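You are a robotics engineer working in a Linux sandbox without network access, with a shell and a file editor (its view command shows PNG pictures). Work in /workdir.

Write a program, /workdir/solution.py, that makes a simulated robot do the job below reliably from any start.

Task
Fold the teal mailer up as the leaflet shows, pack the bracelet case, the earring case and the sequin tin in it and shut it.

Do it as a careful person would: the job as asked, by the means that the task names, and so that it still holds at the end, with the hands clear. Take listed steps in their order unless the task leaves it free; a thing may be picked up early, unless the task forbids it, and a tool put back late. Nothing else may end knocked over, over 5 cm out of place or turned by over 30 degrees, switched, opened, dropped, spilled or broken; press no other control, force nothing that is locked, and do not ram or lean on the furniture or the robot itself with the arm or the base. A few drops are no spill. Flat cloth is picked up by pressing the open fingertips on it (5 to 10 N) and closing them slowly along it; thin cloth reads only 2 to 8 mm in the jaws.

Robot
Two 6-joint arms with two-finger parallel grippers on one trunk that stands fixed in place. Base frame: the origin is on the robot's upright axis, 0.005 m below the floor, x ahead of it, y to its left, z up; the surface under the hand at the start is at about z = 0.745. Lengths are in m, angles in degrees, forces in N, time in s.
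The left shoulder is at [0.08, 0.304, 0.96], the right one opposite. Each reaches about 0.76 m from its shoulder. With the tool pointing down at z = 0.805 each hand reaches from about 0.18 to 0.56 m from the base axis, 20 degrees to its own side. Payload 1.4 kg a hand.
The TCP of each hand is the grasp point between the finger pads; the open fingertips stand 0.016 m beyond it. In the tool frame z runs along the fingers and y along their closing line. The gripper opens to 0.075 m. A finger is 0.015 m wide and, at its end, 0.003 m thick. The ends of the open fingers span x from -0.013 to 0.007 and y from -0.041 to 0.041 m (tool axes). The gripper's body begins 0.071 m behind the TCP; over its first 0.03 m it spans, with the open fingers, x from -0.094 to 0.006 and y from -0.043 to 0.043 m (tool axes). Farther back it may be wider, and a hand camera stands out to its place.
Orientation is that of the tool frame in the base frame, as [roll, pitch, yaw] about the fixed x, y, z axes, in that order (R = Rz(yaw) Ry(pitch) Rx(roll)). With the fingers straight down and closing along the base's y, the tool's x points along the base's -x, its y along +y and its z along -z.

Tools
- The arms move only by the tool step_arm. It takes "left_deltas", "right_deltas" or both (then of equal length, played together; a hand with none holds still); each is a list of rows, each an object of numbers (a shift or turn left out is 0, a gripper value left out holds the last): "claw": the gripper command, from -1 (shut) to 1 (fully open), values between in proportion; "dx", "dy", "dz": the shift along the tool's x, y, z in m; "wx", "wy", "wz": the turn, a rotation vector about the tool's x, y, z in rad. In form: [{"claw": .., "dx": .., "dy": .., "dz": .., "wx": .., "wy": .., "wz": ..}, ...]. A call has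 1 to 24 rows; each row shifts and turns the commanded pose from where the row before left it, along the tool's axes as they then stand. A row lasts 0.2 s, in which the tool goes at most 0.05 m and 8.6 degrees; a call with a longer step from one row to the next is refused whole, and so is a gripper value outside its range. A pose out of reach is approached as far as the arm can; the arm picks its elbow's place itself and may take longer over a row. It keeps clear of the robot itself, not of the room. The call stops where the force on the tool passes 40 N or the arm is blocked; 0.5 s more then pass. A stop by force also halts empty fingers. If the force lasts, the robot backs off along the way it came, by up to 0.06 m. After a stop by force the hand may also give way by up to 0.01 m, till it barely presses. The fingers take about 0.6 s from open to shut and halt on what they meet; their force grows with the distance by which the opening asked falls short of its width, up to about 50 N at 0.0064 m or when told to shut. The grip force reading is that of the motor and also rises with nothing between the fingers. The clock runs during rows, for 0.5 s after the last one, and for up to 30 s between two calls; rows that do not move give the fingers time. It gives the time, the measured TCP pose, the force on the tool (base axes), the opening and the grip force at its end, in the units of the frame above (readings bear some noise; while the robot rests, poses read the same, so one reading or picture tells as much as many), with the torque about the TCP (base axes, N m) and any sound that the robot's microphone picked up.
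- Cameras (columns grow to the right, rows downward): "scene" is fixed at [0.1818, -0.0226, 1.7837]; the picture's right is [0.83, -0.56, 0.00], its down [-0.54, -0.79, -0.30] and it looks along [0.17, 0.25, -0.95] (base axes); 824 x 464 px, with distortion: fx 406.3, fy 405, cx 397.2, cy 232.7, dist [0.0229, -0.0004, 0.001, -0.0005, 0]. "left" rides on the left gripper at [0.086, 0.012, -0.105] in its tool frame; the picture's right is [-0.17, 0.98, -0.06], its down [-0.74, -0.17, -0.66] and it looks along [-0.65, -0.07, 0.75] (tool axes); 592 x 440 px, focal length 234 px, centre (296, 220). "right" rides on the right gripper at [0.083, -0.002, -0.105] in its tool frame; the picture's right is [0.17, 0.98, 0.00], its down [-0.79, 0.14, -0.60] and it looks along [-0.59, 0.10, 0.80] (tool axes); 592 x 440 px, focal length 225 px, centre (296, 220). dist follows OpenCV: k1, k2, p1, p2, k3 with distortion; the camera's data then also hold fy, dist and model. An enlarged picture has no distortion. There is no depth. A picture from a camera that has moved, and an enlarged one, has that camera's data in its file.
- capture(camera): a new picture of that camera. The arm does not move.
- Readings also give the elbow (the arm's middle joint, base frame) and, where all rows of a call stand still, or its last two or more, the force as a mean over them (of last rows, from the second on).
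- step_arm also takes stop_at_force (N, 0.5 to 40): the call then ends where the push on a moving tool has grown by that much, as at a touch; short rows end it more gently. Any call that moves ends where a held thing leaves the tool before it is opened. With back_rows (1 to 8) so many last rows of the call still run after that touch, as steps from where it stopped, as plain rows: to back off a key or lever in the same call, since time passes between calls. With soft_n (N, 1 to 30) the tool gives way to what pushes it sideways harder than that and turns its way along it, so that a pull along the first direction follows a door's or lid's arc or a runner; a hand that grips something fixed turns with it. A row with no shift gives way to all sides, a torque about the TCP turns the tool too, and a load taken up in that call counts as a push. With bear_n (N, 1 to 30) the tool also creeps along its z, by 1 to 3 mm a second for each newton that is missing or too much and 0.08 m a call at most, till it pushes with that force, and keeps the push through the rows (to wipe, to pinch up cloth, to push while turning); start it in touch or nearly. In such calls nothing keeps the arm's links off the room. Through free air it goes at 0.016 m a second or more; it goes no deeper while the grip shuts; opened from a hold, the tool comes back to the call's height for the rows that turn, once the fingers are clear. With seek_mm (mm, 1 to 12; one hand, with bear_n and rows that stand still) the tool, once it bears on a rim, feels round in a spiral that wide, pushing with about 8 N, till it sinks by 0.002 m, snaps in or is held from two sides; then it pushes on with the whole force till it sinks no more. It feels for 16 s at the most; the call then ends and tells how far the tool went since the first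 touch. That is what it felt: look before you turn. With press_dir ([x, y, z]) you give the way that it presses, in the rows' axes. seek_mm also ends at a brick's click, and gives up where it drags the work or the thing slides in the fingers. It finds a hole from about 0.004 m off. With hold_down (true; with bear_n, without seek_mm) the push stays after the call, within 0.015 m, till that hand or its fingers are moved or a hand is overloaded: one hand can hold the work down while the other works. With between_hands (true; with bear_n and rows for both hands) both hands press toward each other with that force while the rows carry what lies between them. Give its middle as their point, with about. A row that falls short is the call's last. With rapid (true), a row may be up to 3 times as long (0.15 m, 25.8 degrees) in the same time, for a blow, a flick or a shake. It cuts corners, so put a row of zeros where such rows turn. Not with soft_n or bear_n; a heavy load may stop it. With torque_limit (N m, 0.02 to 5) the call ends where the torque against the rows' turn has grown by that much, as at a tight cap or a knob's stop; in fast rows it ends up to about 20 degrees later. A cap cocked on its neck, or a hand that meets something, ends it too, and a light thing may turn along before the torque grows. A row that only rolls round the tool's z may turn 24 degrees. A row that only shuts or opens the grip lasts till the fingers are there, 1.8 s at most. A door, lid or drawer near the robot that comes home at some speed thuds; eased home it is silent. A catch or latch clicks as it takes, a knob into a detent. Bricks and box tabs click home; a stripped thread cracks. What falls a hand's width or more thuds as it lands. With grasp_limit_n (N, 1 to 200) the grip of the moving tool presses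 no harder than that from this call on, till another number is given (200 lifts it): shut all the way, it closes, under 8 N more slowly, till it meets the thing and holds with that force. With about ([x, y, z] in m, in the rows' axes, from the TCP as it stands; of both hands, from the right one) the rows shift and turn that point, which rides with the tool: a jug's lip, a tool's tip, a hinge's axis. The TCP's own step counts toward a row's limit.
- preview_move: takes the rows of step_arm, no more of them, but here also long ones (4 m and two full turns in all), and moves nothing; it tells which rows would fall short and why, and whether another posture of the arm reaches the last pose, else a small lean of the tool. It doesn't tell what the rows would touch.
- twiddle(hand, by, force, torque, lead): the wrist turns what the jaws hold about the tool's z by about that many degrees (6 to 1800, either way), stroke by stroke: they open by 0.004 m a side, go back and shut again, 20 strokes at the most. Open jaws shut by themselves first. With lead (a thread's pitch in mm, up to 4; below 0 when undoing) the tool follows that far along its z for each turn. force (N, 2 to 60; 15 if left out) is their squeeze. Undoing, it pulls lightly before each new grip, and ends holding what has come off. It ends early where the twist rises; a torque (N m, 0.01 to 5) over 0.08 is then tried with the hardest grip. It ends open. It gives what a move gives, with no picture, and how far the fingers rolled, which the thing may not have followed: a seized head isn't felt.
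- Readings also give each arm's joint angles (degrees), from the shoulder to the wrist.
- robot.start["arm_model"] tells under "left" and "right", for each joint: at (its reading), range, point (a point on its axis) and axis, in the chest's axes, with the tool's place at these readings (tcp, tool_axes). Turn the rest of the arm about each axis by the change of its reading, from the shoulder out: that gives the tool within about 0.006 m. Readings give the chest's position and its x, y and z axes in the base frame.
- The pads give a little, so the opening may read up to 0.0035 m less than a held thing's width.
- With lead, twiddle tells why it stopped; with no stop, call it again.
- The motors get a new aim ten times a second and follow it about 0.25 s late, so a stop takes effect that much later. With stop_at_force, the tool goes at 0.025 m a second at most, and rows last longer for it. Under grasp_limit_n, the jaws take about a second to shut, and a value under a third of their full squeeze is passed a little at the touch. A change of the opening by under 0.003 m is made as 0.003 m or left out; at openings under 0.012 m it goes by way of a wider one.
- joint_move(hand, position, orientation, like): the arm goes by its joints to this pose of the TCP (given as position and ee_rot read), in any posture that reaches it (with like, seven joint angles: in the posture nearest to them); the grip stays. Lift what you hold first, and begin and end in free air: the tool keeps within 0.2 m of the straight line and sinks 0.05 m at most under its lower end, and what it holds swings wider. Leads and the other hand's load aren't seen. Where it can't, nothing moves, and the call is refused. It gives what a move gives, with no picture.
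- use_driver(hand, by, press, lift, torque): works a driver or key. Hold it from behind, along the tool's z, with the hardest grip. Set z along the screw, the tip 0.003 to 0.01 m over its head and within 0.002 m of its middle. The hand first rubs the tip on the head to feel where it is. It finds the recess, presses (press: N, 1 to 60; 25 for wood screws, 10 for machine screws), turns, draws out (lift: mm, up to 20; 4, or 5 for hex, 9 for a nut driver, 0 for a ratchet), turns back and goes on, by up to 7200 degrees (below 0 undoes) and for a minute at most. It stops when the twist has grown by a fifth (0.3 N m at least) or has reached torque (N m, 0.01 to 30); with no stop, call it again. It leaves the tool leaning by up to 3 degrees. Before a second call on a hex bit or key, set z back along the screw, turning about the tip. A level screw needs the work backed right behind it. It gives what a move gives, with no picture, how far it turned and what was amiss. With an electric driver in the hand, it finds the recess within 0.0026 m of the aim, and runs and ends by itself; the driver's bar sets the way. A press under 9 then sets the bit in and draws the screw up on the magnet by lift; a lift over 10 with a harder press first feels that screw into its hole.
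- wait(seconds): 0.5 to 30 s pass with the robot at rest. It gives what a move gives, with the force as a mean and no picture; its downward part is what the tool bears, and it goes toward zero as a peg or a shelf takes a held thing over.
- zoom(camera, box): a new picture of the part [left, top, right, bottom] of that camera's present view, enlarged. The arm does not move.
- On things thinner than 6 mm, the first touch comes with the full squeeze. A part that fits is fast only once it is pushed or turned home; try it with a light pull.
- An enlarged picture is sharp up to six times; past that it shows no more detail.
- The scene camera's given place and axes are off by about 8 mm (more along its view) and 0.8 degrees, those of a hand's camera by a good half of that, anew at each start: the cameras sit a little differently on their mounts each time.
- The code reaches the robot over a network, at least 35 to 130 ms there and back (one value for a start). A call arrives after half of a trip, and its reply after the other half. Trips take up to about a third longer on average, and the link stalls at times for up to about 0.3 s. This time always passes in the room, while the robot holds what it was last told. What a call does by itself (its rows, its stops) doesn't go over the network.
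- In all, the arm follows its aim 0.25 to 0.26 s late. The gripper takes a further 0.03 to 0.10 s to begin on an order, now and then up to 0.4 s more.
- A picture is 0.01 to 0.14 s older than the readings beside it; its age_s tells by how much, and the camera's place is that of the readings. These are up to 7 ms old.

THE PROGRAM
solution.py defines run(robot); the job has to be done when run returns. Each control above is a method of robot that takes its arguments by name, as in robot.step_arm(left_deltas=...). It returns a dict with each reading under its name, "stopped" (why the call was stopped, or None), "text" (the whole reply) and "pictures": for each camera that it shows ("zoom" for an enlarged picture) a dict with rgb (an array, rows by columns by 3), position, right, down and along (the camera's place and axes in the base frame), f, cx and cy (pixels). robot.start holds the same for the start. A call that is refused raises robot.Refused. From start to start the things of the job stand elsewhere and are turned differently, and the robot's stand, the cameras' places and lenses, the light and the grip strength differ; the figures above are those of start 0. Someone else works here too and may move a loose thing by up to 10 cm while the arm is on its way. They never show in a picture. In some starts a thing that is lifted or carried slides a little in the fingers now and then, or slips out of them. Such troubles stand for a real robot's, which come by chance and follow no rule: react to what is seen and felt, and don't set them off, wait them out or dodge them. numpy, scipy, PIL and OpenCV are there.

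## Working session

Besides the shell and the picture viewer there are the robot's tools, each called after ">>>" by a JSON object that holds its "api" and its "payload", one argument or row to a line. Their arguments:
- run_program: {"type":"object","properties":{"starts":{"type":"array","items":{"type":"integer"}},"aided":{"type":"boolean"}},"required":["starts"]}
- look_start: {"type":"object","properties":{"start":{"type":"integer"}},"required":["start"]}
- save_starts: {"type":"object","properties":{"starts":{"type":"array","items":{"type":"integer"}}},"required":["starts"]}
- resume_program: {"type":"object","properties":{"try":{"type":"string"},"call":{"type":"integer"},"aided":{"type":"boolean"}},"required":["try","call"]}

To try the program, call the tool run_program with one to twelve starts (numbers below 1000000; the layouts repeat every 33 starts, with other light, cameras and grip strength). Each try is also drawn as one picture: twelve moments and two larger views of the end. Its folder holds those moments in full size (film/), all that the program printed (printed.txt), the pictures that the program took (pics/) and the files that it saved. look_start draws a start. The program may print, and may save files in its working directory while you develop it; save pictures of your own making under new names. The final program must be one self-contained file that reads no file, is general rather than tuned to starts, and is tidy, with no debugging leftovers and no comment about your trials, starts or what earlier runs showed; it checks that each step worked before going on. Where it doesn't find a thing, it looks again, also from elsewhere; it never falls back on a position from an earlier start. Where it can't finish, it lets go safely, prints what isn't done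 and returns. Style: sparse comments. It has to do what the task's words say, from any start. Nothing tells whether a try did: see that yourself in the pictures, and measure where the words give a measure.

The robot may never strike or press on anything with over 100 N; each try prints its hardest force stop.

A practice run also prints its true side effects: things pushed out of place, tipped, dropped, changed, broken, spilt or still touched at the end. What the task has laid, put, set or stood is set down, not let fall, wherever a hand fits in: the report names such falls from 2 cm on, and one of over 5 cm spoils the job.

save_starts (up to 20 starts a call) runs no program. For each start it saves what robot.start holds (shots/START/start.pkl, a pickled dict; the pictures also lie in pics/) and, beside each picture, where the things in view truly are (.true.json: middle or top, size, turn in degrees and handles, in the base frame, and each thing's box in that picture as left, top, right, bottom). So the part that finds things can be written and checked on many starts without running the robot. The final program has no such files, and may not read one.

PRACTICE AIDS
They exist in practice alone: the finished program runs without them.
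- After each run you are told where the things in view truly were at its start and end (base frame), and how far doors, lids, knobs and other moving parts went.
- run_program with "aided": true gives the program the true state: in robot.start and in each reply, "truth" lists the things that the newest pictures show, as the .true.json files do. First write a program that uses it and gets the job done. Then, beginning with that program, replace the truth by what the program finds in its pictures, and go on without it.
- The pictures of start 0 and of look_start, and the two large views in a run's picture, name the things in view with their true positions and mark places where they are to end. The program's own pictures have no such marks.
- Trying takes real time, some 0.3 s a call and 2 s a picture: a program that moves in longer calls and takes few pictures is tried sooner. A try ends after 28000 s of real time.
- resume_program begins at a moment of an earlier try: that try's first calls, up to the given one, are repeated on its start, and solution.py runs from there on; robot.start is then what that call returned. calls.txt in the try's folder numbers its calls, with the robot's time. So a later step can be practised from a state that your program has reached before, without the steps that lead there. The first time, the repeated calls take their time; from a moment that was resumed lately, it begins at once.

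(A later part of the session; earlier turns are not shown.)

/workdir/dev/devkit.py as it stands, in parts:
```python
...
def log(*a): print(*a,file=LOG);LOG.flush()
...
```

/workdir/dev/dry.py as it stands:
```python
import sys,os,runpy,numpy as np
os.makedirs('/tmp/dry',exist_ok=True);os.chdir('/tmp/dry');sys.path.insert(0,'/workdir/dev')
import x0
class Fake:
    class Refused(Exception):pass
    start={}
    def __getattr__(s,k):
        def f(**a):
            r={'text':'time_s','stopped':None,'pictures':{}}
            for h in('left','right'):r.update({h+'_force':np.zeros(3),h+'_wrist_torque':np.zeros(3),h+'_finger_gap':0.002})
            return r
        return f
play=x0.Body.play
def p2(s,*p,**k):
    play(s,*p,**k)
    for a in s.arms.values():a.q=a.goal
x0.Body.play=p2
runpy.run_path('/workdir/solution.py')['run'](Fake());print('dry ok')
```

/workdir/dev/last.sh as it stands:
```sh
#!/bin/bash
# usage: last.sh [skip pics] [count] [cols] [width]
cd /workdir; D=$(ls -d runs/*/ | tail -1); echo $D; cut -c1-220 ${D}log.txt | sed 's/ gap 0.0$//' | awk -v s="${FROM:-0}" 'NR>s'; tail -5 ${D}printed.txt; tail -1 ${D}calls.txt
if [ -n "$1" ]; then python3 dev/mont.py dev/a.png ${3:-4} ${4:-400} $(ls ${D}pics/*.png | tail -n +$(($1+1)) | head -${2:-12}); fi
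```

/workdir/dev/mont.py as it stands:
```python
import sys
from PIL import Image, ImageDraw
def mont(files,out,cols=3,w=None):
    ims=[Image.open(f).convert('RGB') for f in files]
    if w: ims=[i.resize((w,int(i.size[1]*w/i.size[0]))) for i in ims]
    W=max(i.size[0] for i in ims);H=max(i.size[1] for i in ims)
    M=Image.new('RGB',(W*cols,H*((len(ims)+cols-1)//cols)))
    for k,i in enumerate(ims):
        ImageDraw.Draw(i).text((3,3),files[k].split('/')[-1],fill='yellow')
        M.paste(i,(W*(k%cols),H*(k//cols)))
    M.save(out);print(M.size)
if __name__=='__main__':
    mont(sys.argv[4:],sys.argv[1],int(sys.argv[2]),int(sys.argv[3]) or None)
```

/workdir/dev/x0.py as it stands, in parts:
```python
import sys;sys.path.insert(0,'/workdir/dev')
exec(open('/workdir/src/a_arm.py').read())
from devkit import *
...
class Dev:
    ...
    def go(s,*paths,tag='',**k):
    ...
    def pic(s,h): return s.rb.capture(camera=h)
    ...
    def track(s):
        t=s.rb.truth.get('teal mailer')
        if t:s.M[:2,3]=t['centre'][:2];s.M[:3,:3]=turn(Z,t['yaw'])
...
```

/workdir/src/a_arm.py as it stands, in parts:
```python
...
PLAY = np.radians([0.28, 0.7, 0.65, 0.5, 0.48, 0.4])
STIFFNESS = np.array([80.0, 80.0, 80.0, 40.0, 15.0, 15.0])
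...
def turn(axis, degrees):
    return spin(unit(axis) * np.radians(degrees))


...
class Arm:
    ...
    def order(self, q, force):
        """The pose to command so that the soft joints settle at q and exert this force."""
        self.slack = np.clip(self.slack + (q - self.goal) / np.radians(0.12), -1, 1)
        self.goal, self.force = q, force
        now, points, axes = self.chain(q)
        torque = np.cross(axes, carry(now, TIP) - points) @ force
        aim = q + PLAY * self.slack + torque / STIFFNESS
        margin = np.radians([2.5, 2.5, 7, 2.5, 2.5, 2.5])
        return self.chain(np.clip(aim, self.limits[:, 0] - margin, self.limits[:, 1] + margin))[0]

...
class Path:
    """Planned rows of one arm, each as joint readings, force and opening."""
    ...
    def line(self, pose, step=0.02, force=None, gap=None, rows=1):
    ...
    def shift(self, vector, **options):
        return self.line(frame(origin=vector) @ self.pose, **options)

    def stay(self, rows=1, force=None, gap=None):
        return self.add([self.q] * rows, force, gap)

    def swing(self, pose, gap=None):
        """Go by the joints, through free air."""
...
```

>>> {"api": "resume_program", "payload": {
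  "try": "021_start22",
  "call": 60,
  "aided": true
}}

```text
start 22: the program ran to its end; ended at 223 s after 70 calls; force stops 0; side effects: none; picture: runs/023_start22/film.png
truly, at the start (base frame, m): teal mailer middle [0.428, 0.252, 0.741], turned -101.0 degrees; bracelet case middle [0.55, -0.058, 0.757], turned 6.0 degrees; teal mailer inside top [0.432, 0.252, 0.743], turned -101.0 degrees; earring case middle [0.449, -0.055, 0.757], turned 164.0 degrees; sequin tin middle [0.362, -0.089, 0.757], turned 165.0 degrees; teal mailer right front ear middle [0.316, 0.149, 0.741], turned to -0.0 degrees (shut 90.0, open 0.0); teal mailer front wall middle [0.337, 0.269, 0.741], turned to 0.0 degrees (shut 90.0, open 0.0); teal mailer right outer wall middle [0.404, 0.125, 0.741], turned to 0.0 degrees (shut 90.0, open 0.0); teal mailer right wall top middle [0.398, 0.09, 0.741], turned to 0.0 degrees (shut 90.0, open 0.0); teal mailer right inner wall middle [0.392, 0.057, 0.741], turned to 0.0 degrees (shut 90.0, open 0.0); order board middle [0.484, -0.077, 0.744], turned -92.0 degrees; teal mailer right back ear middle [0.496, 0.115, 0.741], turned to 0.0 degrees (shut 90.0, open 0.0); teal mailer back wall middle [0.52, 0.235, 0.741], turned to -0.0 degrees (shut 90.0, open 0.0); teal mailer left front ear middle [0.36, 0.39, 0.741], turned to -0.0 degrees (shut 90.0, open 0.0); teal mailer left outer wall middle [0.452, 0.38, 0.741], turned to 0.0 degrees (shut 90.0, open 0.0); teal mailer left wall top middle [0.458, 0.415, 0.741], turned to 0.0 degrees (shut 90.0, open 0.0)
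truly, at the end (base frame, m): teal mailer middle [0.468, 0.236, 0.741], turned -100.0 degrees; bracelet case middle [0.55, -0.058, 0.757], turned 6.0 degrees; teal mailer inside top [0.472, 0.236, 0.743], turned -100.0 degrees; earring case middle [0.449, -0.055, 0.757], turned 164.0 degrees; sequin tin middle [0.362, -0.089, 0.757], turned 165.0 degrees; teal mailer front wall middle [0.379, 0.251, 0.754], turned to 24.2 degrees (shut 90.0, open 0.0); teal mailer left front ear middle [0.402, 0.372, 0.756], turned to 5.7 degrees (shut 90.0, open 0.0); teal mailer left outer wall middle [0.49, 0.364, 0.741], turned to 0.0 degrees (shut 90.0, open 0.0); teal mailer right front ear middle [0.36, 0.131, 0.754], turned to 0.0 degrees (shut 90.0, open 0.0); teal mailer left wall top middle [0.496, 0.399, 0.741], turned to -0.2 degrees (shut 90.0, open 0.0); teal mailer left inner wall middle [0.502, 0.431, 0.75], turned to 16.5 degrees (shut 90.0, open 0.0); teal mailer right outer wall middle [0.446, 0.108, 0.741], turned to 0.0 degrees (shut 90.0, open 0.0); teal mailer back wall middle [0.56, 0.221, 0.741], turned to -0.0 degrees (shut 90.0, open 0.0); teal mailer left back ear middle [0.579, 0.341, 0.741], turned to 0.1 degrees (shut 90.0, open 0.0); teal mailer right wall top middle [0.44, 0.074, 0.741], turned to -0.0 degrees (shut 90.0, open 0.0); teal mailer right back ear middle [0.538, 0.1, 0.741], turned to 0.0 degrees (shut 90.0, open 0.0)
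truly, parts that move: teal mailer right front ear turns from 90 (shut) to 0 (open) degrees: -0 at the start, -0 to 0.1 on the way, 0 at the end; teal mailer front wall turns from 90 (shut) to 0 (open) degrees: 0 at the start, 0 to 54 on the way, 24.2 at the end; teal mailer right outer wall turns from 90 (shut) to 0 (open) degrees: 0 at the start, 0 to 0.2 on the way, 0 at the end; teal mailer right wall top turns from 90 (shut) to 0 (open) degrees: 0 at the start, 0 to 0 on the way, -0 at the end; teal mailer right inner wall turns from 90 (shut) to 0 (open) degrees: 0 at the start, 0 to 0 on the way, 0 at the end; teal mailer right back ear turns from 90 (shut) to 0 (open) degrees: 0 at the start, 0 to 0 on the way, 0 at the end; teal mailer back wall turns from 90 (shut) to 0 (open) degrees: -0 at the start, -0.2 to -0 on the way, -0 at the end; teal mailer left front ear turns from 90 (shut) to 0 (open) degrees: -0 at the start, -0 to 5.7 on the way, 5.7 at the end
```

```bash
cd /workdir && dev/last.sh 12 15 5 300
```

```text
runs/023_start22/
  #64 capture left TRUE [0.425, 0.244, 0.741] y-99.0 t0 F=12 Lfe=6 Li=16
#67 pinch l want [-40.  -87.8   2. ] is [-38.4 -91.2   2.4] F [ 1.7 -4.  15.7] g 66.4 6.8
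  #68 capture left TRUE [0.424, 0.244, 0.741] y-99.0 t0 F=12 Lfe=6 Li=16
#69 roll l want [-40.  -83.9  17.6] is [-37.9 -87.6  19.3] F [ 2.5 -2.7 10.6] g 56.0 0.1
  #70 capture left TRUE [0.427, 0.243, 0.741] y-99.0 t0 F=11 Lfe=6 Li=16
#71 back l want [-40.  -86.7  10.6] is [-38.1 -90.1  11.3] F [ 1.7  2.7 11.9] g 56.3 0.1
  #72 capture left TRUE [0.427, 0.243, 0.741] y-99.0 t0 F=11 Lfe=6 Li=16
  #74 capture left TRUE [0.427, 0.243, 0.741] y-99.0 t0 F=11 Lfe=6 Li=16
#76 pinch l want [-40. -88.   2.] is [-38.7 -91.    2.5] F [ 1.9 -1.5 16.3] g 66.1 5.2
  #77 capture left TRUE [0.427, 0.243, 0.741] y-99.0 t0 F=11 Lfe=6 Li=16
#78 roll l want [-40.  -84.   17.7] is [-38.3 -87.6  20.1] F [ 0.8 -2.6 10.3] g 58.9 7.2
  #79 capture left TRUE [0.429, 0.243, 0.741] y-99.0 t0 F=38 Lfe=6 Li=16
#80 back l want [-40.  -86.8  10.7] is [-38.5 -90.2  12.1] F [ 1.1  2.5 12.6] g 58.9 7.5
  #81 capture left TRUE [0.429, 0.243, 0.741] y-99.0 t0 F=25 Lfe=6 Li=16
  #83 capture left TRUE [0.43, 0.243, 0.741] y-99.0 t0 F=16 Lfe=6 Li=16
#85 pinch l want [-40.  -87.3   2. ] is [-38.4 -90.8   2.5] F [ 0.3 -4.4 15.7] g 66.1 5.7
  #86 capture left TRUE [0.429, 0.243, 0.741] y-99.0 t0 F=16 Lfe=6 Li=16
#87 roll l want [-40.  -83.5  17.4] is [-37.4 -88.3  21.7] F [ 1.1 -2.7 11.3] g 55.1 8.5
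  #88 capture left TRUE [0.432, 0.242, 0.741] y-99.0 t0 F=37 Lfe=6 Li=16
#89 back l want [-40.  -86.2  10.5] is [-37.6 -91.7  13.2] F [ 1.   2.6 13. ] g 55.1 8.6
  #90 capture left TRUE [0.432, 0.242, 0.741] y-99.0 t0 F=23 Lfe=6 Li=16
  #92 capture left TRUE [0.433, 0.242, 0.741] y-99.0 t0 F=12 Lfe=6 Li=16
#94 pinch l want [-40.  -87.8   2. ] is [-38.2 -91.9   2.1] F [ 0.4 -3.9 15.8] g 66.4 6.6
  #95 capture left TRUE [0.432, 0.242, 0.741] y-99.0 t0 F=12 Lfe=6 Li=16
#96 roll l want [-40.  -83.9  17.6] is [-37.5 -88.3  20. ] F [ 1.8 -4.1 11.4] g 59.2 6.3
  #97 capture left TRUE [0.435, 0.241, 0.741] y-99.0 t0 F=36 Lfe=6 Li=16
#98 back l want [-40.  -86.7  10.6] is [-37.7 -90.7  11.9] F [ 0.7  3.5 10.9] g 59.2 6.7
  #99 capture left TRUE [0.435, 0.241, 0.741] y-99.0 t0 F=23 Lfe=6 Li=16
  #101 capture left TRUE [0.435, 0.241, 0.741] y-99.0 t0 F=15 Lfe=6 Li=16
#103 pinch l want [-40.  -87.4   2. ] is [-38.1 -90.3   2.2] F [ 0.4 -4.6 16.2] g 66.1 6.1
  #104 capture left TRUE [0.435, 0.241, 0.741] y-99.0 t0 F=16 Lfe=6 Li=16
#105 roll l want [-40.  -83.5  17.4] is [-38.  -86.8  19.5] F [-0.2 -3.8 10.7] g 59.2 5.5
  #106 capture left TRUE [0.437, 0.24, 0.741] y-99.0 t0 F=42 Lfe=6 Li=16
#107 back l want [-40.  -86.2  10.5] is [-37.7 -90.2  12.7] F [ 2.1  3.3 10.1] g 56.8 11.7
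  #108 capture left TRUE [0.437, 0.24, 0.741] y-99.0 t0 F=29 Lfe=6 Li=16
  #110 capture left TRUE [0.437, 0.24, 0.741] y-99.0 t0 F=17 Lfe=6 Li=16
#111 shut l want [-40.  -72.5   2. ] is [-39.2 -75.6   4.5] F [ 0.9 -0.9  4.2] g 55.7 5.2
  #112 zoom scene TRUE [0.455, 0.237, 0.741] y-99.0 t0 F=18 Lfe=6 Li=16
#113 shut l want [-40.  -67.5   2. ] is [-40.1 -71.7   8.9] F [ 0.5 -5.7  5.4] g 45.5 3.1
  #114 zoom scene TRUE [0.462, 0.236, 0.741] y-100.0 t0 F=22 Lfe=6 Li=16
#115 shut l want [-40.  -62.5   2. ] is [-41.  -68.2  10. ] F [ 0.2 -4.7  7.8] g 41.5 10.5
  #116 zoom scene TRUE [0.467, 0.236, 0.741] y-100.0 t0 F=22 Lfe=6 Li=16
#117 shut l want [-40. -60.   2.] is [-41.  -68.9   9.7] F [ 1.2 -5.   9.3] g 41.5 10.1
  #118 zoom scene TRUE [0.467, 0.236, 0.741] y-100.0 t0 F=23 Lfe=6 Li=16
#119 lean l want [-40.  -61.5   8. ] is [-40.7 -68.8  13.8] F [ 0.6 -0.4  3.4] g 35.4 9.1
  #120 zoom scene TRUE [0.468, 0.236, 0.741] y-100.0 t0 F=26 Lfe=6 Li=16
#121 lean l want [-40.  -61.4   8.5] is [-41.2 -64.8  23.8] F [ 0.  -5.4  9. ] g 34.5 12.9
  #122 zoom scene TRUE [0.468, 0.236, 0.741] y-100.0 t0 F=40 Lfe=6 Li=16
#123 lean l want [-40.  -61.2   9. ] is [-40.6 -59.5  32.8] F [ 1.2 -4.8 10.8] g 34.5 12.9
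  #124 zoom scene TRUE [0.468, 0.236, 0.741] y-100.0 t0 F=54 Lfe=6 Li=16
  #126 zoom scene TRUE [0.468, 0.236, 0.741] y-100.0 t0 F=31 Lfe=6 Li=16
  #128 capture left TRUE [0.468, 0.236, 0.741] y-100.0 t0 F=24 Lfe=6 Li=16
  #130 capture left TRUE [0.468, 0.236, 0.741] y-100.0 t0 F=24 Lfe=6 Li=16
130 222.8 s capture
(1500, 666)
```

```bash
cd /workdir && cat >> dev/x0.py <<'EOF'
    def F(s,*f): return s.M[:3,:3]@f
    def hold(s,a,u,v,att,gap=.06,f=16,tag='hold',z=40):
        s.go(Path(a).swing(s.P(u,v,z,*att),gap=gap).line(s.P(u,v,10,*att),.01).line(s.P(u,v,2,*att),.003).stay(1).stay(4,force=(0,0,-f)),tag=tag)
    def finger(s,u,v,z,att,gap,toward):
        T=s.P(u,v,z,*att);y=T[:3,1]*np.sign(T[:3,1]@s.F(*toward));T[:3,3]+=y*gap/2;return T
EOF
cat > solution.py <<'EOF'
import sys;sys.path.insert(0,'/workdir/dev')
from x0 import *
def run(robot):
    d=Dev(robot,'010_start22/cal.pkl',129);L,R,F=d.L,d.R,d.F
    d.pic('left');d.track()
    d.hold(L,0,0,(180,0,-8),.07,6,z=60)
    d.go(Path(L).shift([-.085,0,0],step=.008),tag='drag')
    d.go(Path(L).stay(3,force=(0,0,0)).shift([0,0,.06]));d.pic('left');d.track()
    att=(180,-5,-22);U=-55;g=.04
    P=lambda v,z:d.finger(U,v,z,att,g,Y)
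    d.go(Path(L).swing(P(-135,60),gap=g))
    d.hold(R,80,25,(0,27,0),.06)
    d.go(Path(L).line(P(-135,7),.01).line(P(-112,7),.005),tag='under');d.pic('left')
    for a in(35,50,70):
        d.go(Path(L).line(P(-61.5-46*np.cos(np.radians(a)),46*np.sin(np.radians(a))-5),.005),tag='arc');d.pic('left')
    g=0;att=(180,-12,-22);U=-75
    for v,z in((-62,38),(-42,35),(-25,22),(-20,8)):
        d.go(Path(L).line(P(-70,38),.008).line(P(v,z),.008,gap=.075 if z>36 else None),tag='push') if 0 else None
        g=.06
        d.go(Path(L).line(P(-70,38),.008,gap=g).line(P(min(v,-45),36),.008).line(P(v,z),.008),tag='push');d.pic('left')
        d.go(Path(L).line(P(-62,38),.006).line(P(-90,30),.008).line(P(-120,15),.01));d.pic('left');d.track()
    d.rb.wait(seconds=30);d.pic('left')
EOF
python3 dev/dry.py
```

```text
Traceback (most recent call last):
  File "/workdir/dev/dry.py", line 18, in <module>
    runpy.run_path('/workdir/solution.py')['run'](Fake());print('dry ok')
    ~~~~~~~~~~~~~~~~~~~~~~~~~~~~~~~~~~~~~~~~~~~~~^^^^^^^^
  File "/workdir/solution.py", line 12, in run
    d.hold(R,80,25,(0,27,0),.06)
    ~~~~~~^^^^^^^^^^^^^^^^^^^^^^
  File "/workdir/dev/x0.py", line 77, in hold
    s.go(Path(a).swing(s.P(u,v,z,*att),gap=gap).line(s.P(u,v,10,*att),.01).line(s.P(u,v,2,*att),.003).stay(1).stay(4,force=(0,0,-f)),tag=tag)
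         ~~~~~~~~~~~~~^^^^^^^^^^^^^^^^^^^^^^^^^
  File "<string>", line 226, in swing
  File "<string>", line 164, in solve
x0.OutOfReach: the right hand cannot reach [0.4 0.2 0.8]
```

```bash
cd /workdir && python3 - <<'EOF'
s=open('dev/dry.py').read()
s=s.replace("runpy.run_path(","""if len(sys.argv)>1:
    def tr(s):s.M[:2,3]=[float(a) for a in sys.argv[1:3]];s.M[:3,:3]=x0.turn(x0.Z,float(sys.argv[3]))
    x0.Dev.track=tr
runpy.run_path(""")
open('dev/dry.py','w').write(s)
EOF
python3 dev/dry.py .39 .236 -100 2>&1 | tail -8
```

```text
dry ok
```

>>> {"api": "resume_program", "payload": {
  "try": "023_start22",
  "call": 129,
  "aided": true
}}

```text
start 22: the program crashed; ended at 260 s after 26 calls; force stops 0; side effects: mailer is still touched; picture: runs/024_start22/film.png
truly, at the start (base frame, m): teal mailer middle [0.428, 0.252, 0.741], turned -101.0 degrees; bracelet case middle [0.55, -0.058, 0.757], turned 6.0 degrees; teal mailer inside top [0.432, 0.252, 0.743], turned -101.0 degrees; earring case middle [0.449, -0.055, 0.757], turned 164.0 degrees; sequin tin middle [0.362, -0.089, 0.757], turned 165.0 degrees; teal mailer right front ear middle [0.316, 0.149, 0.741], turned to -0.0 degrees (shut 90.0, open 0.0); teal mailer front wall middle [0.337, 0.269, 0.741], turned to 0.0 degrees (shut 90.0, open 0.0); teal mailer right outer wall middle [0.404, 0.125, 0.741], turned to 0.0 degrees (shut 90.0, open 0.0); teal mailer right wall top middle [0.398, 0.09, 0.741], turned to 0.0 degrees (shut 90.0, open 0.0); teal mailer right inner wall middle [0.392, 0.057, 0.741], turned to 0.0 degrees (shut 90.0, open 0.0); order board middle [0.484, -0.077, 0.744], turned -92.0 degrees; teal mailer right back ear middle [0.496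, 0.115, 0.741], turned to 0.0 degrees (shut 90.0, open 0.0); teal mailer back wall middle [0.52, 0.235, 0.741], turned to -0.0 degrees (shut 90.0, open 0.0); teal mailer left front ear middle [0.36, 0.39, 0.741], turned to -0.0 degrees (shut 90.0, open 0.0); teal mailer left outer wall middle [0.452, 0.38, 0.741], turned to 0.0 degrees (shut 90.0, open 0.0); teal mailer left wall top middle [0.458, 0.415, 0.741], turned to 0.0 degrees (shut 90.0, open 0.0)
truly, at the end (base frame, m): teal mailer middle [0.457, 0.236, 0.741], turned -116.0 degrees; bracelet case middle [0.55, -0.058, 0.757], turned 6.0 degrees; teal mailer inside top [0.46, 0.234, 0.743], turned -116.0 degrees; earring case middle [0.449, -0.055, 0.757], turned 164.0 degrees; sequin tin middle [0.362, -0.089, 0.757], turned 165.0 degrees; teal mailer right outer wall middle [0.4, 0.119, 0.741], turned to 0.0 degrees (shut 90.0, open 0.0); teal mailer front wall middle [0.376, 0.275, 0.754], turned to 24.2 degrees (shut 90.0, open 0.0); teal mailer right back ear middle [0.486, 0.086, 0.741], turned to 0.0 degrees (shut 90.0, open 0.0); teal mailer right wall top middle [0.385, 0.087, 0.741], turned to -0.0 degrees (shut 90.0, open 0.0); teal mailer left front ear middle [0.431, 0.384, 0.756], turned to 5.7 degrees (shut 90.0, open 0.0); teal mailer back wall middle [0.541, 0.195, 0.741], turned to 0.0 degrees (shut 90.0, open 0.0); teal mailer right inner wall middle [0.37, 0.057, 0.741], turned to 0.0 degrees (shut 90.0, open 0.0); teal mailer right front ear middle [0.323, 0.164, 0.754], turned to 0.0 degrees (shut 90.0, open 0.0); teal mailer left outer wall middle [0.513, 0.353, 0.741], turned to 0.0 degrees (shut 90.0, open 0.0); teal mailer right lid wing middle [0.575, 0.056, 0.741], turned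 to 0.0 degrees (shut 90.0, open 0.0); teal mailer left wall top middle [0.529, 0.384, 0.741], turned to -0.2 degrees (shut 90.0, open 0.0)
truly, parts that move: teal mailer right front ear turns from 90 (shut) to 0 (open) degrees: -0 at the start, -0 to 0.1 on the way, 0 at the end; teal mailer front wall turns from 90 (shut) to 0 (open) degrees: 0 at the start, 0 to 54 on the way, 24.2 at the end; teal mailer right outer wall turns from 90 (shut) to 0 (open) degrees: 0 at the start, 0 to 0.2 on the way, 0 at the end; teal mailer right wall top turns from 90 (shut) to 0 (open) degrees: 0 at the start, 0 to 0 on the way, -0 at the end; teal mailer right inner wall turns from 90 (shut) to 0 (open) degrees: 0 at the start, 0 to 0 on the way, 0 at the end; teal mailer right back ear turns from 90 (shut) to 0 (open) degrees: 0 at the start, 0 to 0 on the way, 0 at the end; teal mailer back wall turns from 90 (shut) to 0 (open) degrees: -0 at the start, -0.2 to -0 on the way, 0 at the end; teal mailer left front ear turns from 90 (shut) to 0 (open) degrees: -0 at the start, -0 to 5.7 on the way, 5.7 at the end
Traceback (most recent call last):
  File "solution.py", line 20, in run
    d.go(Path(L).line(P(-70,38),.008,gap=g).line(P(min(v,-45),36),.008).line(P(v,z),.008),tag='push');d.pic('left')
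         ~~~~~~~~~~~~^^^^^^^^^^^^^^^^^^^^^^
  File "<string>", line 215, in line
  File "<string>", line 164, in solve
x0.OutOfReach: the left hand cannot reach [0.4 0.3 0.8]
```

```bash
cd /workdir && dev/last.sh 0 15 5 300
```

```text
runs/024_start22/
  #132 capture left TRUE [0.468, 0.236, 0.741] y-100.0 t0 F=24 Lfe=6 Li=16
#133 hold l want [-0. -0.  2.] is [-1.  -2.9  7. ] F [-0.  -3.5 12.5] g 69.9 0.1
#134 drag l want [ 14.8 -83.7   2. ] is [ 13.2 -56.2  11. ] F [-0.4  4.8  4.3] g 69.6 0.0
  #136 capture left TRUE [0.421, 0.235, 0.741] y-99.0 t0 F=24 Lfe=6
#139 hold r want [80. 25.  2.] is [82.5 22.1  2.1] F [ 0.6  0.5 21.1] g 60.0 0.1
#140 under l want [-55.3 -93.5  14.4] is [-55.7 -93.8  13.6] F [-1.2 -1.7  0.5] g 40.0 0.1
  #141 capture left TRUE [0.421, 0.236, 0.741] y-99.0 t0 F=23 Lfe=6
#142 arc l want [-55.3 -80.6  28.9] is [-55.4 -90.2  24.6] F [-0.3  1.4 -4.6] g 40.0 0.9
  #143 capture left TRUE [0.421, 0.236, 0.741] y-99.0 t0 F=32 Lfe=6
#144 arc l want [-55.3 -72.6  37.7] is [-55.2 -86.8  30.8] F [-0.9 -1.6 -3.8] g 40.0 1.4
  #145 capture left TRUE [0.421, 0.236, 0.741] y-99.0 t0 F=38 Lfe=6
#146 arc l want [-55.3 -58.7  45.7] is [-56.3 -83.2  33.2] F [-1.1 -7.5  0.7] g 40.3 1.2
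  #147 capture left TRUE [0.422, 0.236, 0.741] y-100.0 t0 F=42 Lfe=6
#148 push l want [-76.2 -34.2  49.2] is [-71.3 -58.5  36.8] F [ 0.4 -2.3 -3.6] g 60.3 1.1
  #149 capture left TRUE [0.433, 0.239, 0.741] y-105.0 t0 F=42 Lfe=6
  #151 capture left TRUE [0.433, 0.24, 0.741] y-105.0 t0 F=24 Lfe=6
#152 push l want [-76.2 -14.2  46.1] is [-82.  -49.5  32.5] F [-0.6 -8.5  2. ] g 60.6 1.6
  #153 capture left TRUE [0.456, 0.236, 0.741] y-116.0 t0 F=30 Lfe=6 Li=16
  #155 capture left TRUE [0.457, 0.236, 0.741] y-116.0 t0 F=24 Lfe=6
    d.go(Path(L).line(P(-70,38),.008,gap=g).line(P(min(v,-45),36),.008).line(P(v,z),.008),tag='push');d.pic('left')
         ~~~~~~~~~~~~^^^^^^^^^^^^^^^^^^^^^^
  File "<string>", line 215, in line
  File "<string>", line 164, in solve
x0.OutOfReach: the left hand cannot reach [0.4 0.3 0.8]
155 260.3 s capture
(1500, 444)
```

```bash
cd /workdir && ls runs/024_start22/film/ && python3 dev/mont.py dev/a.png 3 520 $(ls runs/024_start22/pics/*.png | sed -n '3p;6p;7p')
```

```text
00_95s.png
01_103s.png
02_117s.png
03_126s.png
04_132s.png
05_150s.png
06_158s.png
07_180s.png
08_192s.png
09_223s.png
10_249s.png
11_260s.png
(1560, 386)
```

View /workdir/dev/a.png

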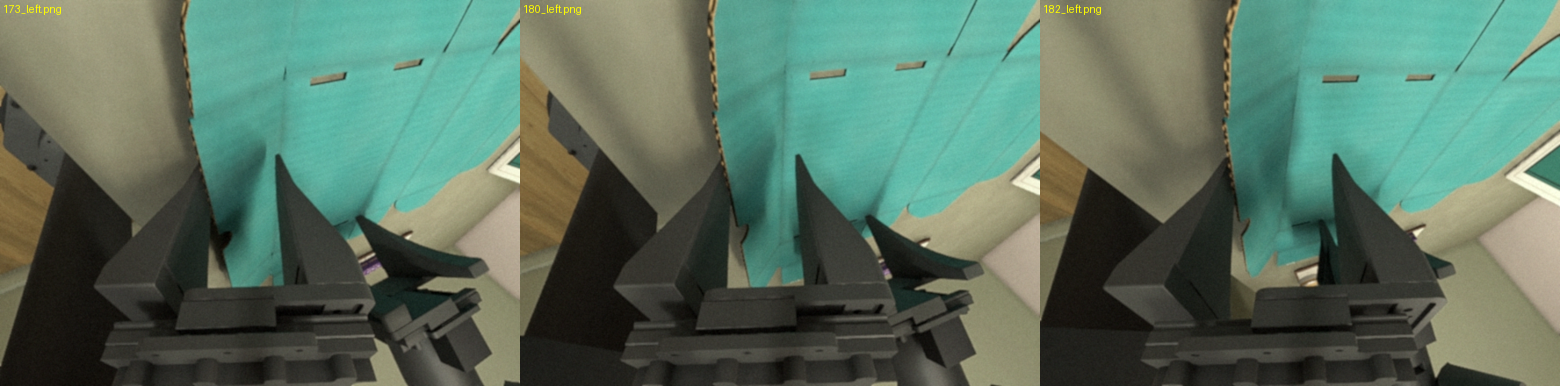

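View /workdir/runs/024_start22/film.png

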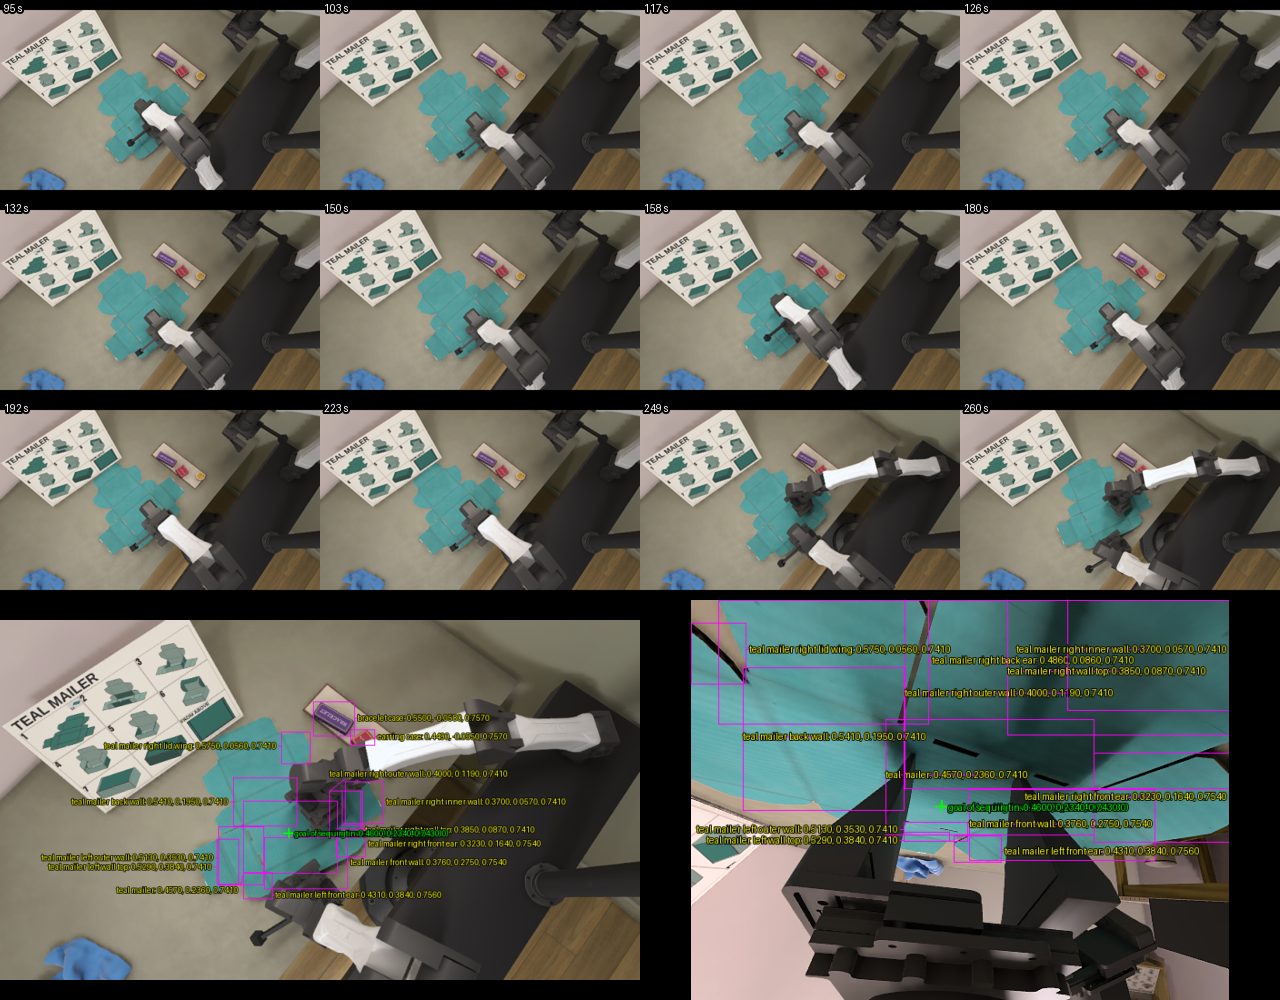

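```bash
cd /workdir
cat > solution.py <<'EOF'
import sys;sys.path.insert(0,'/workdir/dev')
from x0 import *
def run(robot):
    d=Dev(robot,'010_start22/cal.pkl',135);L,R,F=d.L,d.R,d.F
    d.pic('left');d.track()
    U=-55;g=.06
    P=lambda v,z,ly=-22:d.finger(U,v,z,(180,-8,ly),g,Y)
    d.go(Path(L).swing(P(-135,60),gap=g))
    d.hold(R,80,25,(0,27,0),.06,22)
    d.go(Path(L).line(P(-135,7),.01).line(P(-111,7),.005),tag='under');d.pic('left')
    def A(a):
        r=np.radians(a)
        if a<68:return P(-61.5-58*np.cos(r)+7,58*np.sin(r)-17)
        return P(-61.5-44*np.cos(r),44*np.sin(r))
    now=25
    for top in(70,95,120,145,170):
        p=Path(L)
        for a in np.arange(now,top+1,5):p.line(A(a))
        d.go(p,tag='arc %d'%top);d.pic('left')
        p=Path(L);now=top//10*5-5
        for a in np.arange(top,now-1,-10):p.line(A(a))
        d.go(p);d.pic('left');d.track()
    d.go(Path(L).line(P(-125,30)));d.pic('left')
    d.rb.wait(seconds=30);d.pic('left')
EOF
python3 dev/dry.py .421 .235 -99 2>&1 | tail -8
```

```text
dry ok
```

>>> {"api": "resume_program", "payload": {
  "try": "024_start22",
  "call": 135,
  "aided": true
}}

```text
start 22: the program crashed; ended at 278 s after 28 calls; force stops 0; side effects: mailer is still touched; mailer front is still touched; picture: runs/025_start22/film.png
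truly, at the start (base frame, m): teal mailer middle [0.428, 0.252, 0.741], turned -101.0 degrees; bracelet case middle [0.55, -0.058, 0.757], turned 6.0 degrees; teal mailer inside top [0.432, 0.252, 0.743], turned -101.0 degrees; earring case middle [0.449, -0.055, 0.757], turned 164.0 degrees; sequin tin middle [0.362, -0.089, 0.757], turned 165.0 degrees; teal mailer right front ear middle [0.316, 0.149, 0.741], turned to -0.0 degrees (shut 90.0, open 0.0); teal mailer front wall middle [0.337, 0.269, 0.741], turned to 0.0 degrees (shut 90.0, open 0.0); teal mailer right outer wall middle [0.404, 0.125, 0.741], turned to 0.0 degrees (shut 90.0, open 0.0); teal mailer right wall top middle [0.398, 0.09, 0.741], turned to 0.0 degrees (shut 90.0, open 0.0); teal mailer right inner wall middle [0.392, 0.057, 0.741], turned to 0.0 degrees (shut 90.0, open 0.0); order board middle [0.484, -0.077, 0.744], turned -92.0 degrees; teal mailer right back ear middle [0.496, 0.115, 0.741], turned to 0.0 degrees (shut 90.0, open 0.0); teal mailer back wall middle [0.52, 0.235, 0.741], turned to -0.0 degrees (shut 90.0, open 0.0); teal mailer left front ear middle [0.36, 0.39, 0.741], turned to -0.0 degrees (shut 90.0, open 0.0); teal mailer left outer wall middle [0.452, 0.38, 0.741], turned to 0.0 degrees (shut 90.0, open 0.0); teal mailer left wall top middle [0.458, 0.415, 0.741], turned to 0.0 degrees (shut 90.0, open 0.0)
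truly, at the end (base frame, m): teal mailer middle [0.465, 0.231, 0.741], turned -117.0 degrees; bracelet case middle [0.55, -0.058, 0.757], turned 6.0 degrees; teal mailer inside top [0.468, 0.23, 0.743], turned -117.0 degrees; earring case middle [0.449, -0.055, 0.757], turned 164.0 degrees; sequin tin middle [0.362, -0.089, 0.757], turned 165.0 degrees; teal mailer right outer wall middle [0.405, 0.116, 0.741], turned to 0.0 degrees (shut 90.0, open 0.0); teal mailer front wall middle [0.388, 0.271, 0.761], turned to 38.9 degrees (shut 90.0, open 0.0); teal mailer right back ear middle [0.491, 0.081, 0.741], turned to 0.0 degrees (shut 90.0, open 0.0); teal mailer right wall top middle [0.39, 0.085, 0.741], turned to -0.0 degrees (shut 90.0, open 0.0); teal mailer left front ear middle [0.446, 0.378, 0.762], turned to 5.7 degrees (shut 90.0, open 0.0); teal mailer back wall middle [0.548, 0.189, 0.741], turned to 0.0 degrees (shut 90.0, open 0.0); teal mailer right front ear middle [0.333, 0.161, 0.76], turned to 0.0 degrees (shut 90.0, open 0.0); teal mailer right inner wall middle [0.374, 0.054, 0.741], turned to 0.0 degrees (shut 90.0, open 0.0); teal mailer left outer wall middle [0.524, 0.347, 0.741], turned to 0.0 degrees (shut 90.0, open 0.0); teal mailer left wall top middle [0.54, 0.378, 0.741], turned to -0.2 degrees (shut 90.0, open 0.0); teal mailer right lid wing middle [0.579, 0.049, 0.741], turned to 0.0 degrees (shut 90.0, open 0.0)
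truly, parts that move: teal mailer right front ear turns from 90 (shut) to 0 (open) degrees: -0 at the start, -0 to -0 on the way, 0 at the end; teal mailer front wall turns from 90 (shut) to 0 (open) degrees: 0 at the start, 0 to 48.2 on the way, 38.9 at the end; teal mailer right outer wall turns from 90 (shut) to 0 (open) degrees: 0 at the start, 0 to 0.1 on the way, 0 at the end; teal mailer right wall top turns from 90 (shut) to 0 (open) degrees: 0 at the start, 0 to 0 on the way, -0 at the end; teal mailer right inner wall turns from 90 (shut) to 0 (open) degrees: 0 at the start, 0 to 0 on the way, 0 at the end; teal mailer right back ear turns from 90 (shut) to 0 (open) degrees: 0 at the start, 0 to 0 on the way, 0 at the end; teal mailer back wall turns from 90 (shut) to 0 (open) degrees: -0 at the start, -0 to -0 on the way, 0 at the end; teal mailer left front ear turns from 90 (shut) to 0 (open) degrees: -0 at the start, -0 to 5.7 on the way, 5.7 at the end
Traceback (most recent call last):
  File "solution.py", line 23, in run
    d.go(Path(L).line(P(-125,30)));d.pic('left')
         ~~~~~~~~~~~~^^^^^^^^^^^^
  File "<string>", line 215, in line
  File "<string>", line 164, in solve
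x0.OutOfReach: the left hand cannot reach [0.4 0.3 0.8]
```

```bash
cd /workdir && dev/last.sh 0 15 5 300
```

```text
runs/025_start22/
  #138 capture left TRUE [0.421, 0.235, 0.741] y-99.0 t0 F=24 Lfe=6
#141 hold r want [80. 25.  2.] is [81.9 21.  -0.6] F [ 5.  -2.1 26.3] g 60.0 0.0
#142 under l want [-55.8 -83.2  18.2] is [-55.4 -84.1  17.8] F [ 0.4 -3.7  1.9] g 60.0 0.0
  #143 capture left TRUE [0.421, 0.236, 0.741] y-99.0 t0 F=24 Lfe=6
#144 arc 70 l want [-55.8 -48.7  52.5] is [-55.7 -70.   41.8] F [-1.1 -2.2 -5.7] g 60.3 1.3
  #145 capture left TRUE [0.422, 0.236, 0.741] y-99.0 t0 F=47 Lfe=6
  #147 capture left TRUE [0.422, 0.236, 0.741] y-99.0 t0 F=24 Lfe=6
#148 arc 95 l want [-55.8 -29.8  55. ] is [-55.3 -67.2  38. ] F [-0.8 -7.4  1.4] g 60.3 2.1
  #149 capture left TRUE [0.423, 0.236, 0.741] y-100.0 t0 F=48 Lfe=6
  #151 capture left TRUE [0.424, 0.237, 0.741] y-100.0 t0 F=32 Lfe=6
#152 arc 120 l want [-55.8 -11.7  49.3] is [-58.5 -67.3  29.3] F [-1.1 -9.8  3.9] g 60.6 3.3
  #153 capture left TRUE [0.43, 0.237, 0.741] y-102.0 t0 F=41 Lfe=6
  #155 capture left TRUE [0.43, 0.237, 0.741] y-102.0 t0 F=37 Lfe=6
#156 arc 145 l want [-55.8   2.3  36.4] is [-63.2 -66.4  13. ] F [ -3.4 -11.4   5. ] g 60.6 3.3
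  #157 capture left TRUE [0.444, 0.237, 0.741] y-108.0 t0 F=24 Lfe=6
  #159 capture left TRUE [0.444, 0.237, 0.741] y-108.0 t0 F=34 Lfe=6
#160 arc 170 l want [-55.8   9.6  18.8] is [-66.9 -59.6   4.3] F [ -1.9 -13.9  10.2] g 60.9 4.5
  #161 capture left TRUE [0.465, 0.231, 0.741] y-117.0 t0 F=16 Lfe=6
  #163 capture left TRUE [0.465, 0.231, 0.741] y-117.0 t0 F=39 Lfe=6
    d.go(Path(L).line(P(-125,30)));d.pic('left')
         ~~~~~~~~~~~~^^^^^^^^^^^^
  File "<string>", line 215, in line
  File "<string>", line 164, in solve
x0.OutOfReach: the left hand cannot reach [0.4 0.3 0.8]
163 277.8 s capture
(1500, 666)
```

```bash
cd /workdir && python3 - <<'EOF'
s=open('src/a_arm.py').read()
s=s.replace("aim = q + PLAY * self.slack + torque / STIFFNESS","aim = q + PLAY * self.slack + torque / STIFFNESS + getattr(self,'bias',0)")
open('src/a_arm.py','w').write(s)
EOF
cat > solution.py <<'EOF'
import sys;sys.path.insert(0,'/workdir/dev')
from x0 import *
def run(robot):
    d=Dev(robot,'010_start22/cal.pkl',135);L,R,F=d.L,d.R,d.F
    d.pic('left');d.track()
    U=-55;g=.06
    P=lambda v,z,ly=-22:d.finger(U,v,z,(180,-8,ly),g,Y)
    d.go(Path(L).swing(P(-135,60),gap=g))
    d.hold(R,80,25,(0,27,0),.06,24)
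    d.go(Path(L).line(P(-135,7),.01).line(P(-111,7),.005),tag='under');d.pic('left')
    def A(a):
        r=np.radians(a)
        if a<68:return P(-61.5-60*np.cos(r)+7,60*np.sin(r)-17)
        return P(-61.5-45*np.cos(r),45*np.sin(r))
    now=25;L.bias=np.zeros(6)
    def to(a,tag=''):
        d.go(Path(L).line(A(a),rows=2),tag=tag);L.bias=np.clip(L.bias+.8*(L.goal-L.q),-.2,.2)
    try:
      for top in(75,105,135,165):
        for a in np.arange(now,top+1,10):to(a)
        to(top,'arc %d'%top);d.pic('left');log(np.degrees(L.bias));d.track()
        now=top//20*10-5
        for a in np.arange(top,now-1,-10):
            to(a)
            if a==top-20:d.pic('left');log(np.degrees(L.bias),d.b.reply.get('left_finger_force'))
        L.bias*=0;to(now);d.pic('left');d.track()
      d.rb.wait(seconds=30);d.pic('left')
    finally:pickle.dump((d.rec,d.b.arms),open('rec.pkl','wb'))
EOF
python3 dev/dry.py .421 .235 -99 2>&1 | tail -8
```

```text
dry ok
```

>>> {"api": "resume_program", "payload": {
  "try": "024_start22",
  "call": 135,
  "aided": true
}}

```text
start 22: the program ran to its end; ended at 360 s after 101 calls; force stops 1, the hardest at 45 N; side effects: none; picture: runs/026_start22/film.png
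truly, at the start (base frame, m): teal mailer middle [0.428, 0.252, 0.741], turned -101.0 degrees; bracelet case middle [0.55, -0.058, 0.757], turned 6.0 degrees; teal mailer inside top [0.432, 0.252, 0.743], turned -101.0 degrees; earring case middle [0.449, -0.055, 0.757], turned 164.0 degrees; sequin tin middle [0.362, -0.089, 0.757], turned 165.0 degrees; teal mailer right front ear middle [0.316, 0.149, 0.741], turned to -0.0 degrees (shut 90.0, open 0.0); teal mailer front wall middle [0.337, 0.269, 0.741], turned to 0.0 degrees (shut 90.0, open 0.0); teal mailer right outer wall middle [0.404, 0.125, 0.741], turned to 0.0 degrees (shut 90.0, open 0.0); teal mailer right wall top middle [0.398, 0.09, 0.741], turned to 0.0 degrees (shut 90.0, open 0.0); teal mailer right inner wall middle [0.392, 0.057, 0.741], turned to 0.0 degrees (shut 90.0, open 0.0); order board middle [0.484, -0.077, 0.744], turned -92.0 degrees; teal mailer right back ear middle [0.496, 0.115, 0.741], turned to 0.0 degrees (shut 90.0, open 0.0); teal mailer back wall middle [0.52, 0.235, 0.741], turned to -0.0 degrees (shut 90.0, open 0.0); teal mailer left front ear middle [0.36, 0.39, 0.741], turned to -0.0 degrees (shut 90.0, open 0.0); teal mailer left outer wall middle [0.452, 0.38, 0.741], turned to 0.0 degrees (shut 90.0, open 0.0); teal mailer left wall top middle [0.458, 0.415, 0.741], turned to 0.0 degrees (shut 90.0, open 0.0)
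truly, at the end (base frame, m): teal mailer middle [0.474, 0.226, 0.741], turned -134.0 degrees; bracelet case middle [0.55, -0.058, 0.757], turned 6.0 degrees; teal mailer inside top [0.477, 0.224, 0.743], turned -134.0 degrees; earring case middle [0.449, -0.055, 0.757], turned 164.0 degrees; sequin tin middle [0.362, -0.089, 0.757], turned 165.0 degrees; teal mailer front wall middle [0.427, 0.272, 0.772], turned to 82.2 degrees (shut 90.0, open 0.0); teal mailer right outer wall middle [0.385, 0.132, 0.741], turned to 0.0 degrees (shut 90.0, open 0.0); teal mailer right back ear middle [0.457, 0.074, 0.741], turned to 0.4 degrees (shut 90.0, open 0.0); teal mailer right wall top middle [0.361, 0.107, 0.741], turned to -0.0 degrees (shut 90.0, open 0.0); teal mailer back wall middle [0.542, 0.162, 0.741], turned to -0.0 degrees (shut 90.0, open 0.0); teal mailer right front ear middle [0.34, 0.186, 0.771], turned to -9.2 degrees (shut 90.0, open 0.0); teal mailer right inner wall middle [0.337, 0.082, 0.741], turned to 0.0 degrees (shut 90.0, open 0.0); teal mailer left front ear middle [0.508, 0.363, 0.771], turned to -9.2 degrees (shut 90.0, open 0.0); teal mailer right lid wing middle [0.533, 0.019, 0.741], turned to 0.3 degrees (shut 90.0, open 0.0); teal mailer lid middle [0.608, 0.099, 0.741], turned to 0.0 degrees (shut 90.0, open 0.0); teal mailer left outer wall middle [0.564, 0.321, 0.741], turned to 0.1 degrees (shut 90.0, open 0.0)
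truly, parts that move: teal mailer right front ear turns from 90 (shut) to 0 (open) degrees: -0 at the start, -25.3 to -0 on the way, -9.2 at the end; teal mailer front wall turns from 90 (shut) to 0 (open) degrees: 0 at the start, 0 to 144.9 on the way, 82.2 at the end; teal mailer right outer wall turns from 90 (shut) to 0 (open) degrees: 0 at the start, 0 to 0.4 on the way, 0 at the end; teal mailer right wall top turns from 90 (shut) to 0 (open) degrees: 0 at the start, 0 to 0 on the way, -0 at the end; teal mailer right inner wall turns from 90 (shut) to 0 (open) degrees: 0 at the start, 0 to 0 on the way, 0 at the end; teal mailer right back ear turns from 90 (shut) to 0 (open) degrees: 0 at the start, 0 to 0.4 on the way, 0.4 at the end; teal mailer back wall turns from 90 (shut) to 0 (open) degrees: -0 at the start, -0 to -0 on the way, -0 at the end; teal mailer left front ear turns from 90 (shut) to 0 (open) degrees: -0 at the start, -25.3 to 5.7 on the way, -9.2 at the end
```

```bash
cd /workdir && dev/last.sh 0 15 5 300
```

```text
runs/026_start22/
  #138 capture left TRUE [0.421, 0.235, 0.741] y-99.0 t0 F=24 Lfe=6
#141 hold r want [80. 25.  2.] is [82.9 20.3 -2. ] F [ 2.1 -0.4 28.5] g 60.0 0.0
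#142 under l want [-55.8 -83.2  18.2] is [-56.  -84.   17.5] F [-0.4 -3.5 -0.6] g 60.0 0.1
  #143 capture left TRUE [0.421, 0.236, 0.741] y-99.0 t0 F=24 Lfe=6
#150 arc 75 l want [-55.8 -45.4  54.7] is [-58.2 -47.9  52.4] F [-2.3 -4.5 -1. ] g 60.3 0.8
  #151 capture left TRUE [0.424, 0.237, 0.741] y-100.0 t0 F=67 Lfe=6 Li=16
[ 0.3 -1.2 -1.  -5.5 -2.6 -1.2]
  #155 capture left TRUE [0.424, 0.237, 0.741] y-101.0 t0 F=66 Lfe=6 Li=16
[ 0.  -0.7 -0.9 -3.9 -1.1 -0.1] 1.1
  #160 capture left TRUE [0.424, 0.237, 0.741] y-101.0 t0 F=36 Lfe=6
#170 arc 105 l want [-55.8 -22.   54.7] is [-56.8 -22.5  54.5] F [-0.1 -6.1  1.2] g 60.3 2.3
  #171 capture left TRUE [0.426, 0.237, 0.741] y-101.0 t0 F=100 Lfe=6 Li=16
[ 0.1 -0.6 -1.  -7.6 -2.3 -1.6]
  #175 capture left TRUE [0.426, 0.237, 0.741] y-101.0 t0 F=97 Lfe=6 Li=16
[ 0.  -0.8 -0.8 -4.8 -1.7 -0.7] 1.3
  #181 capture left TRUE [0.426, 0.238, 0.741] y-101.0 t0 F=55 Lfe=6
#192 arc 135 l want [-55.8  -1.9  43. ] is [-55.5  -3.6  45.9] F [  2.3 -10.2   9.9] g 60.3 1.4
  #193 capture left TRUE [0.427, 0.238, 0.741] y-101.0 t0 F=130 Lt=1
[-0.2  1.2 -0.9 -5.3 -1.  -1.9]
  #197 capture left TRUE [0.427, 0.238, 0.741] y-101.0 t0 F=125 Lfe=1 Lt=1
[-0.2  0.2 -0.7 -3.3 -1.2 -0.6] 0.3
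  #205 capture left TRUE [0.427, 0.238, 0.741] y-101.0 t0 F=74 Lfe=5 Li=16 Lt=1
  #218 !! stopped in row 2 (left hand): the force on the tool passed its limit at 45 N (the readings are from after the stop); the commanded pose is now the measured one
TROUBLE stopped in row 2 (left hand): the force on the tool passed its limit at 45 N (the readings are from after the stop); the commanded pose is now the measured one
#220 arc 165 l want [-59.4   9.2  39.3] is [-59.1   9.2  39.2] F [ 0.5 -1.6  3.5] g 60.0 0.0
  #221 capture left TRUE [0.433, 0.239, 0.741] y-104.0 t0 F=143 Lfe=-19 Lt=1 Rfe=-19
[ -0.3   5.    0.8 -11.   -2.6  -2.8]
  #225 capture left TRUE [0.474, 0.226, 0.741] y-134.0 t0 F=82 Lfe=-9 Rfe=-9
[ 0.1  0.1 -0.3  0.8  0.8  0.9] 0.0
  #234 capture left TRUE [0.474, 0.226, 0.741] y-134.0 t0 F=82 Lfe=-9 Rfe=-9
  #236 capture left TRUE [0.474, 0.226, 0.741] y-134.0 t0 F=82 Lfe=-9 Rfe=-9
236 360.0 s capture
(1500, 666)
```

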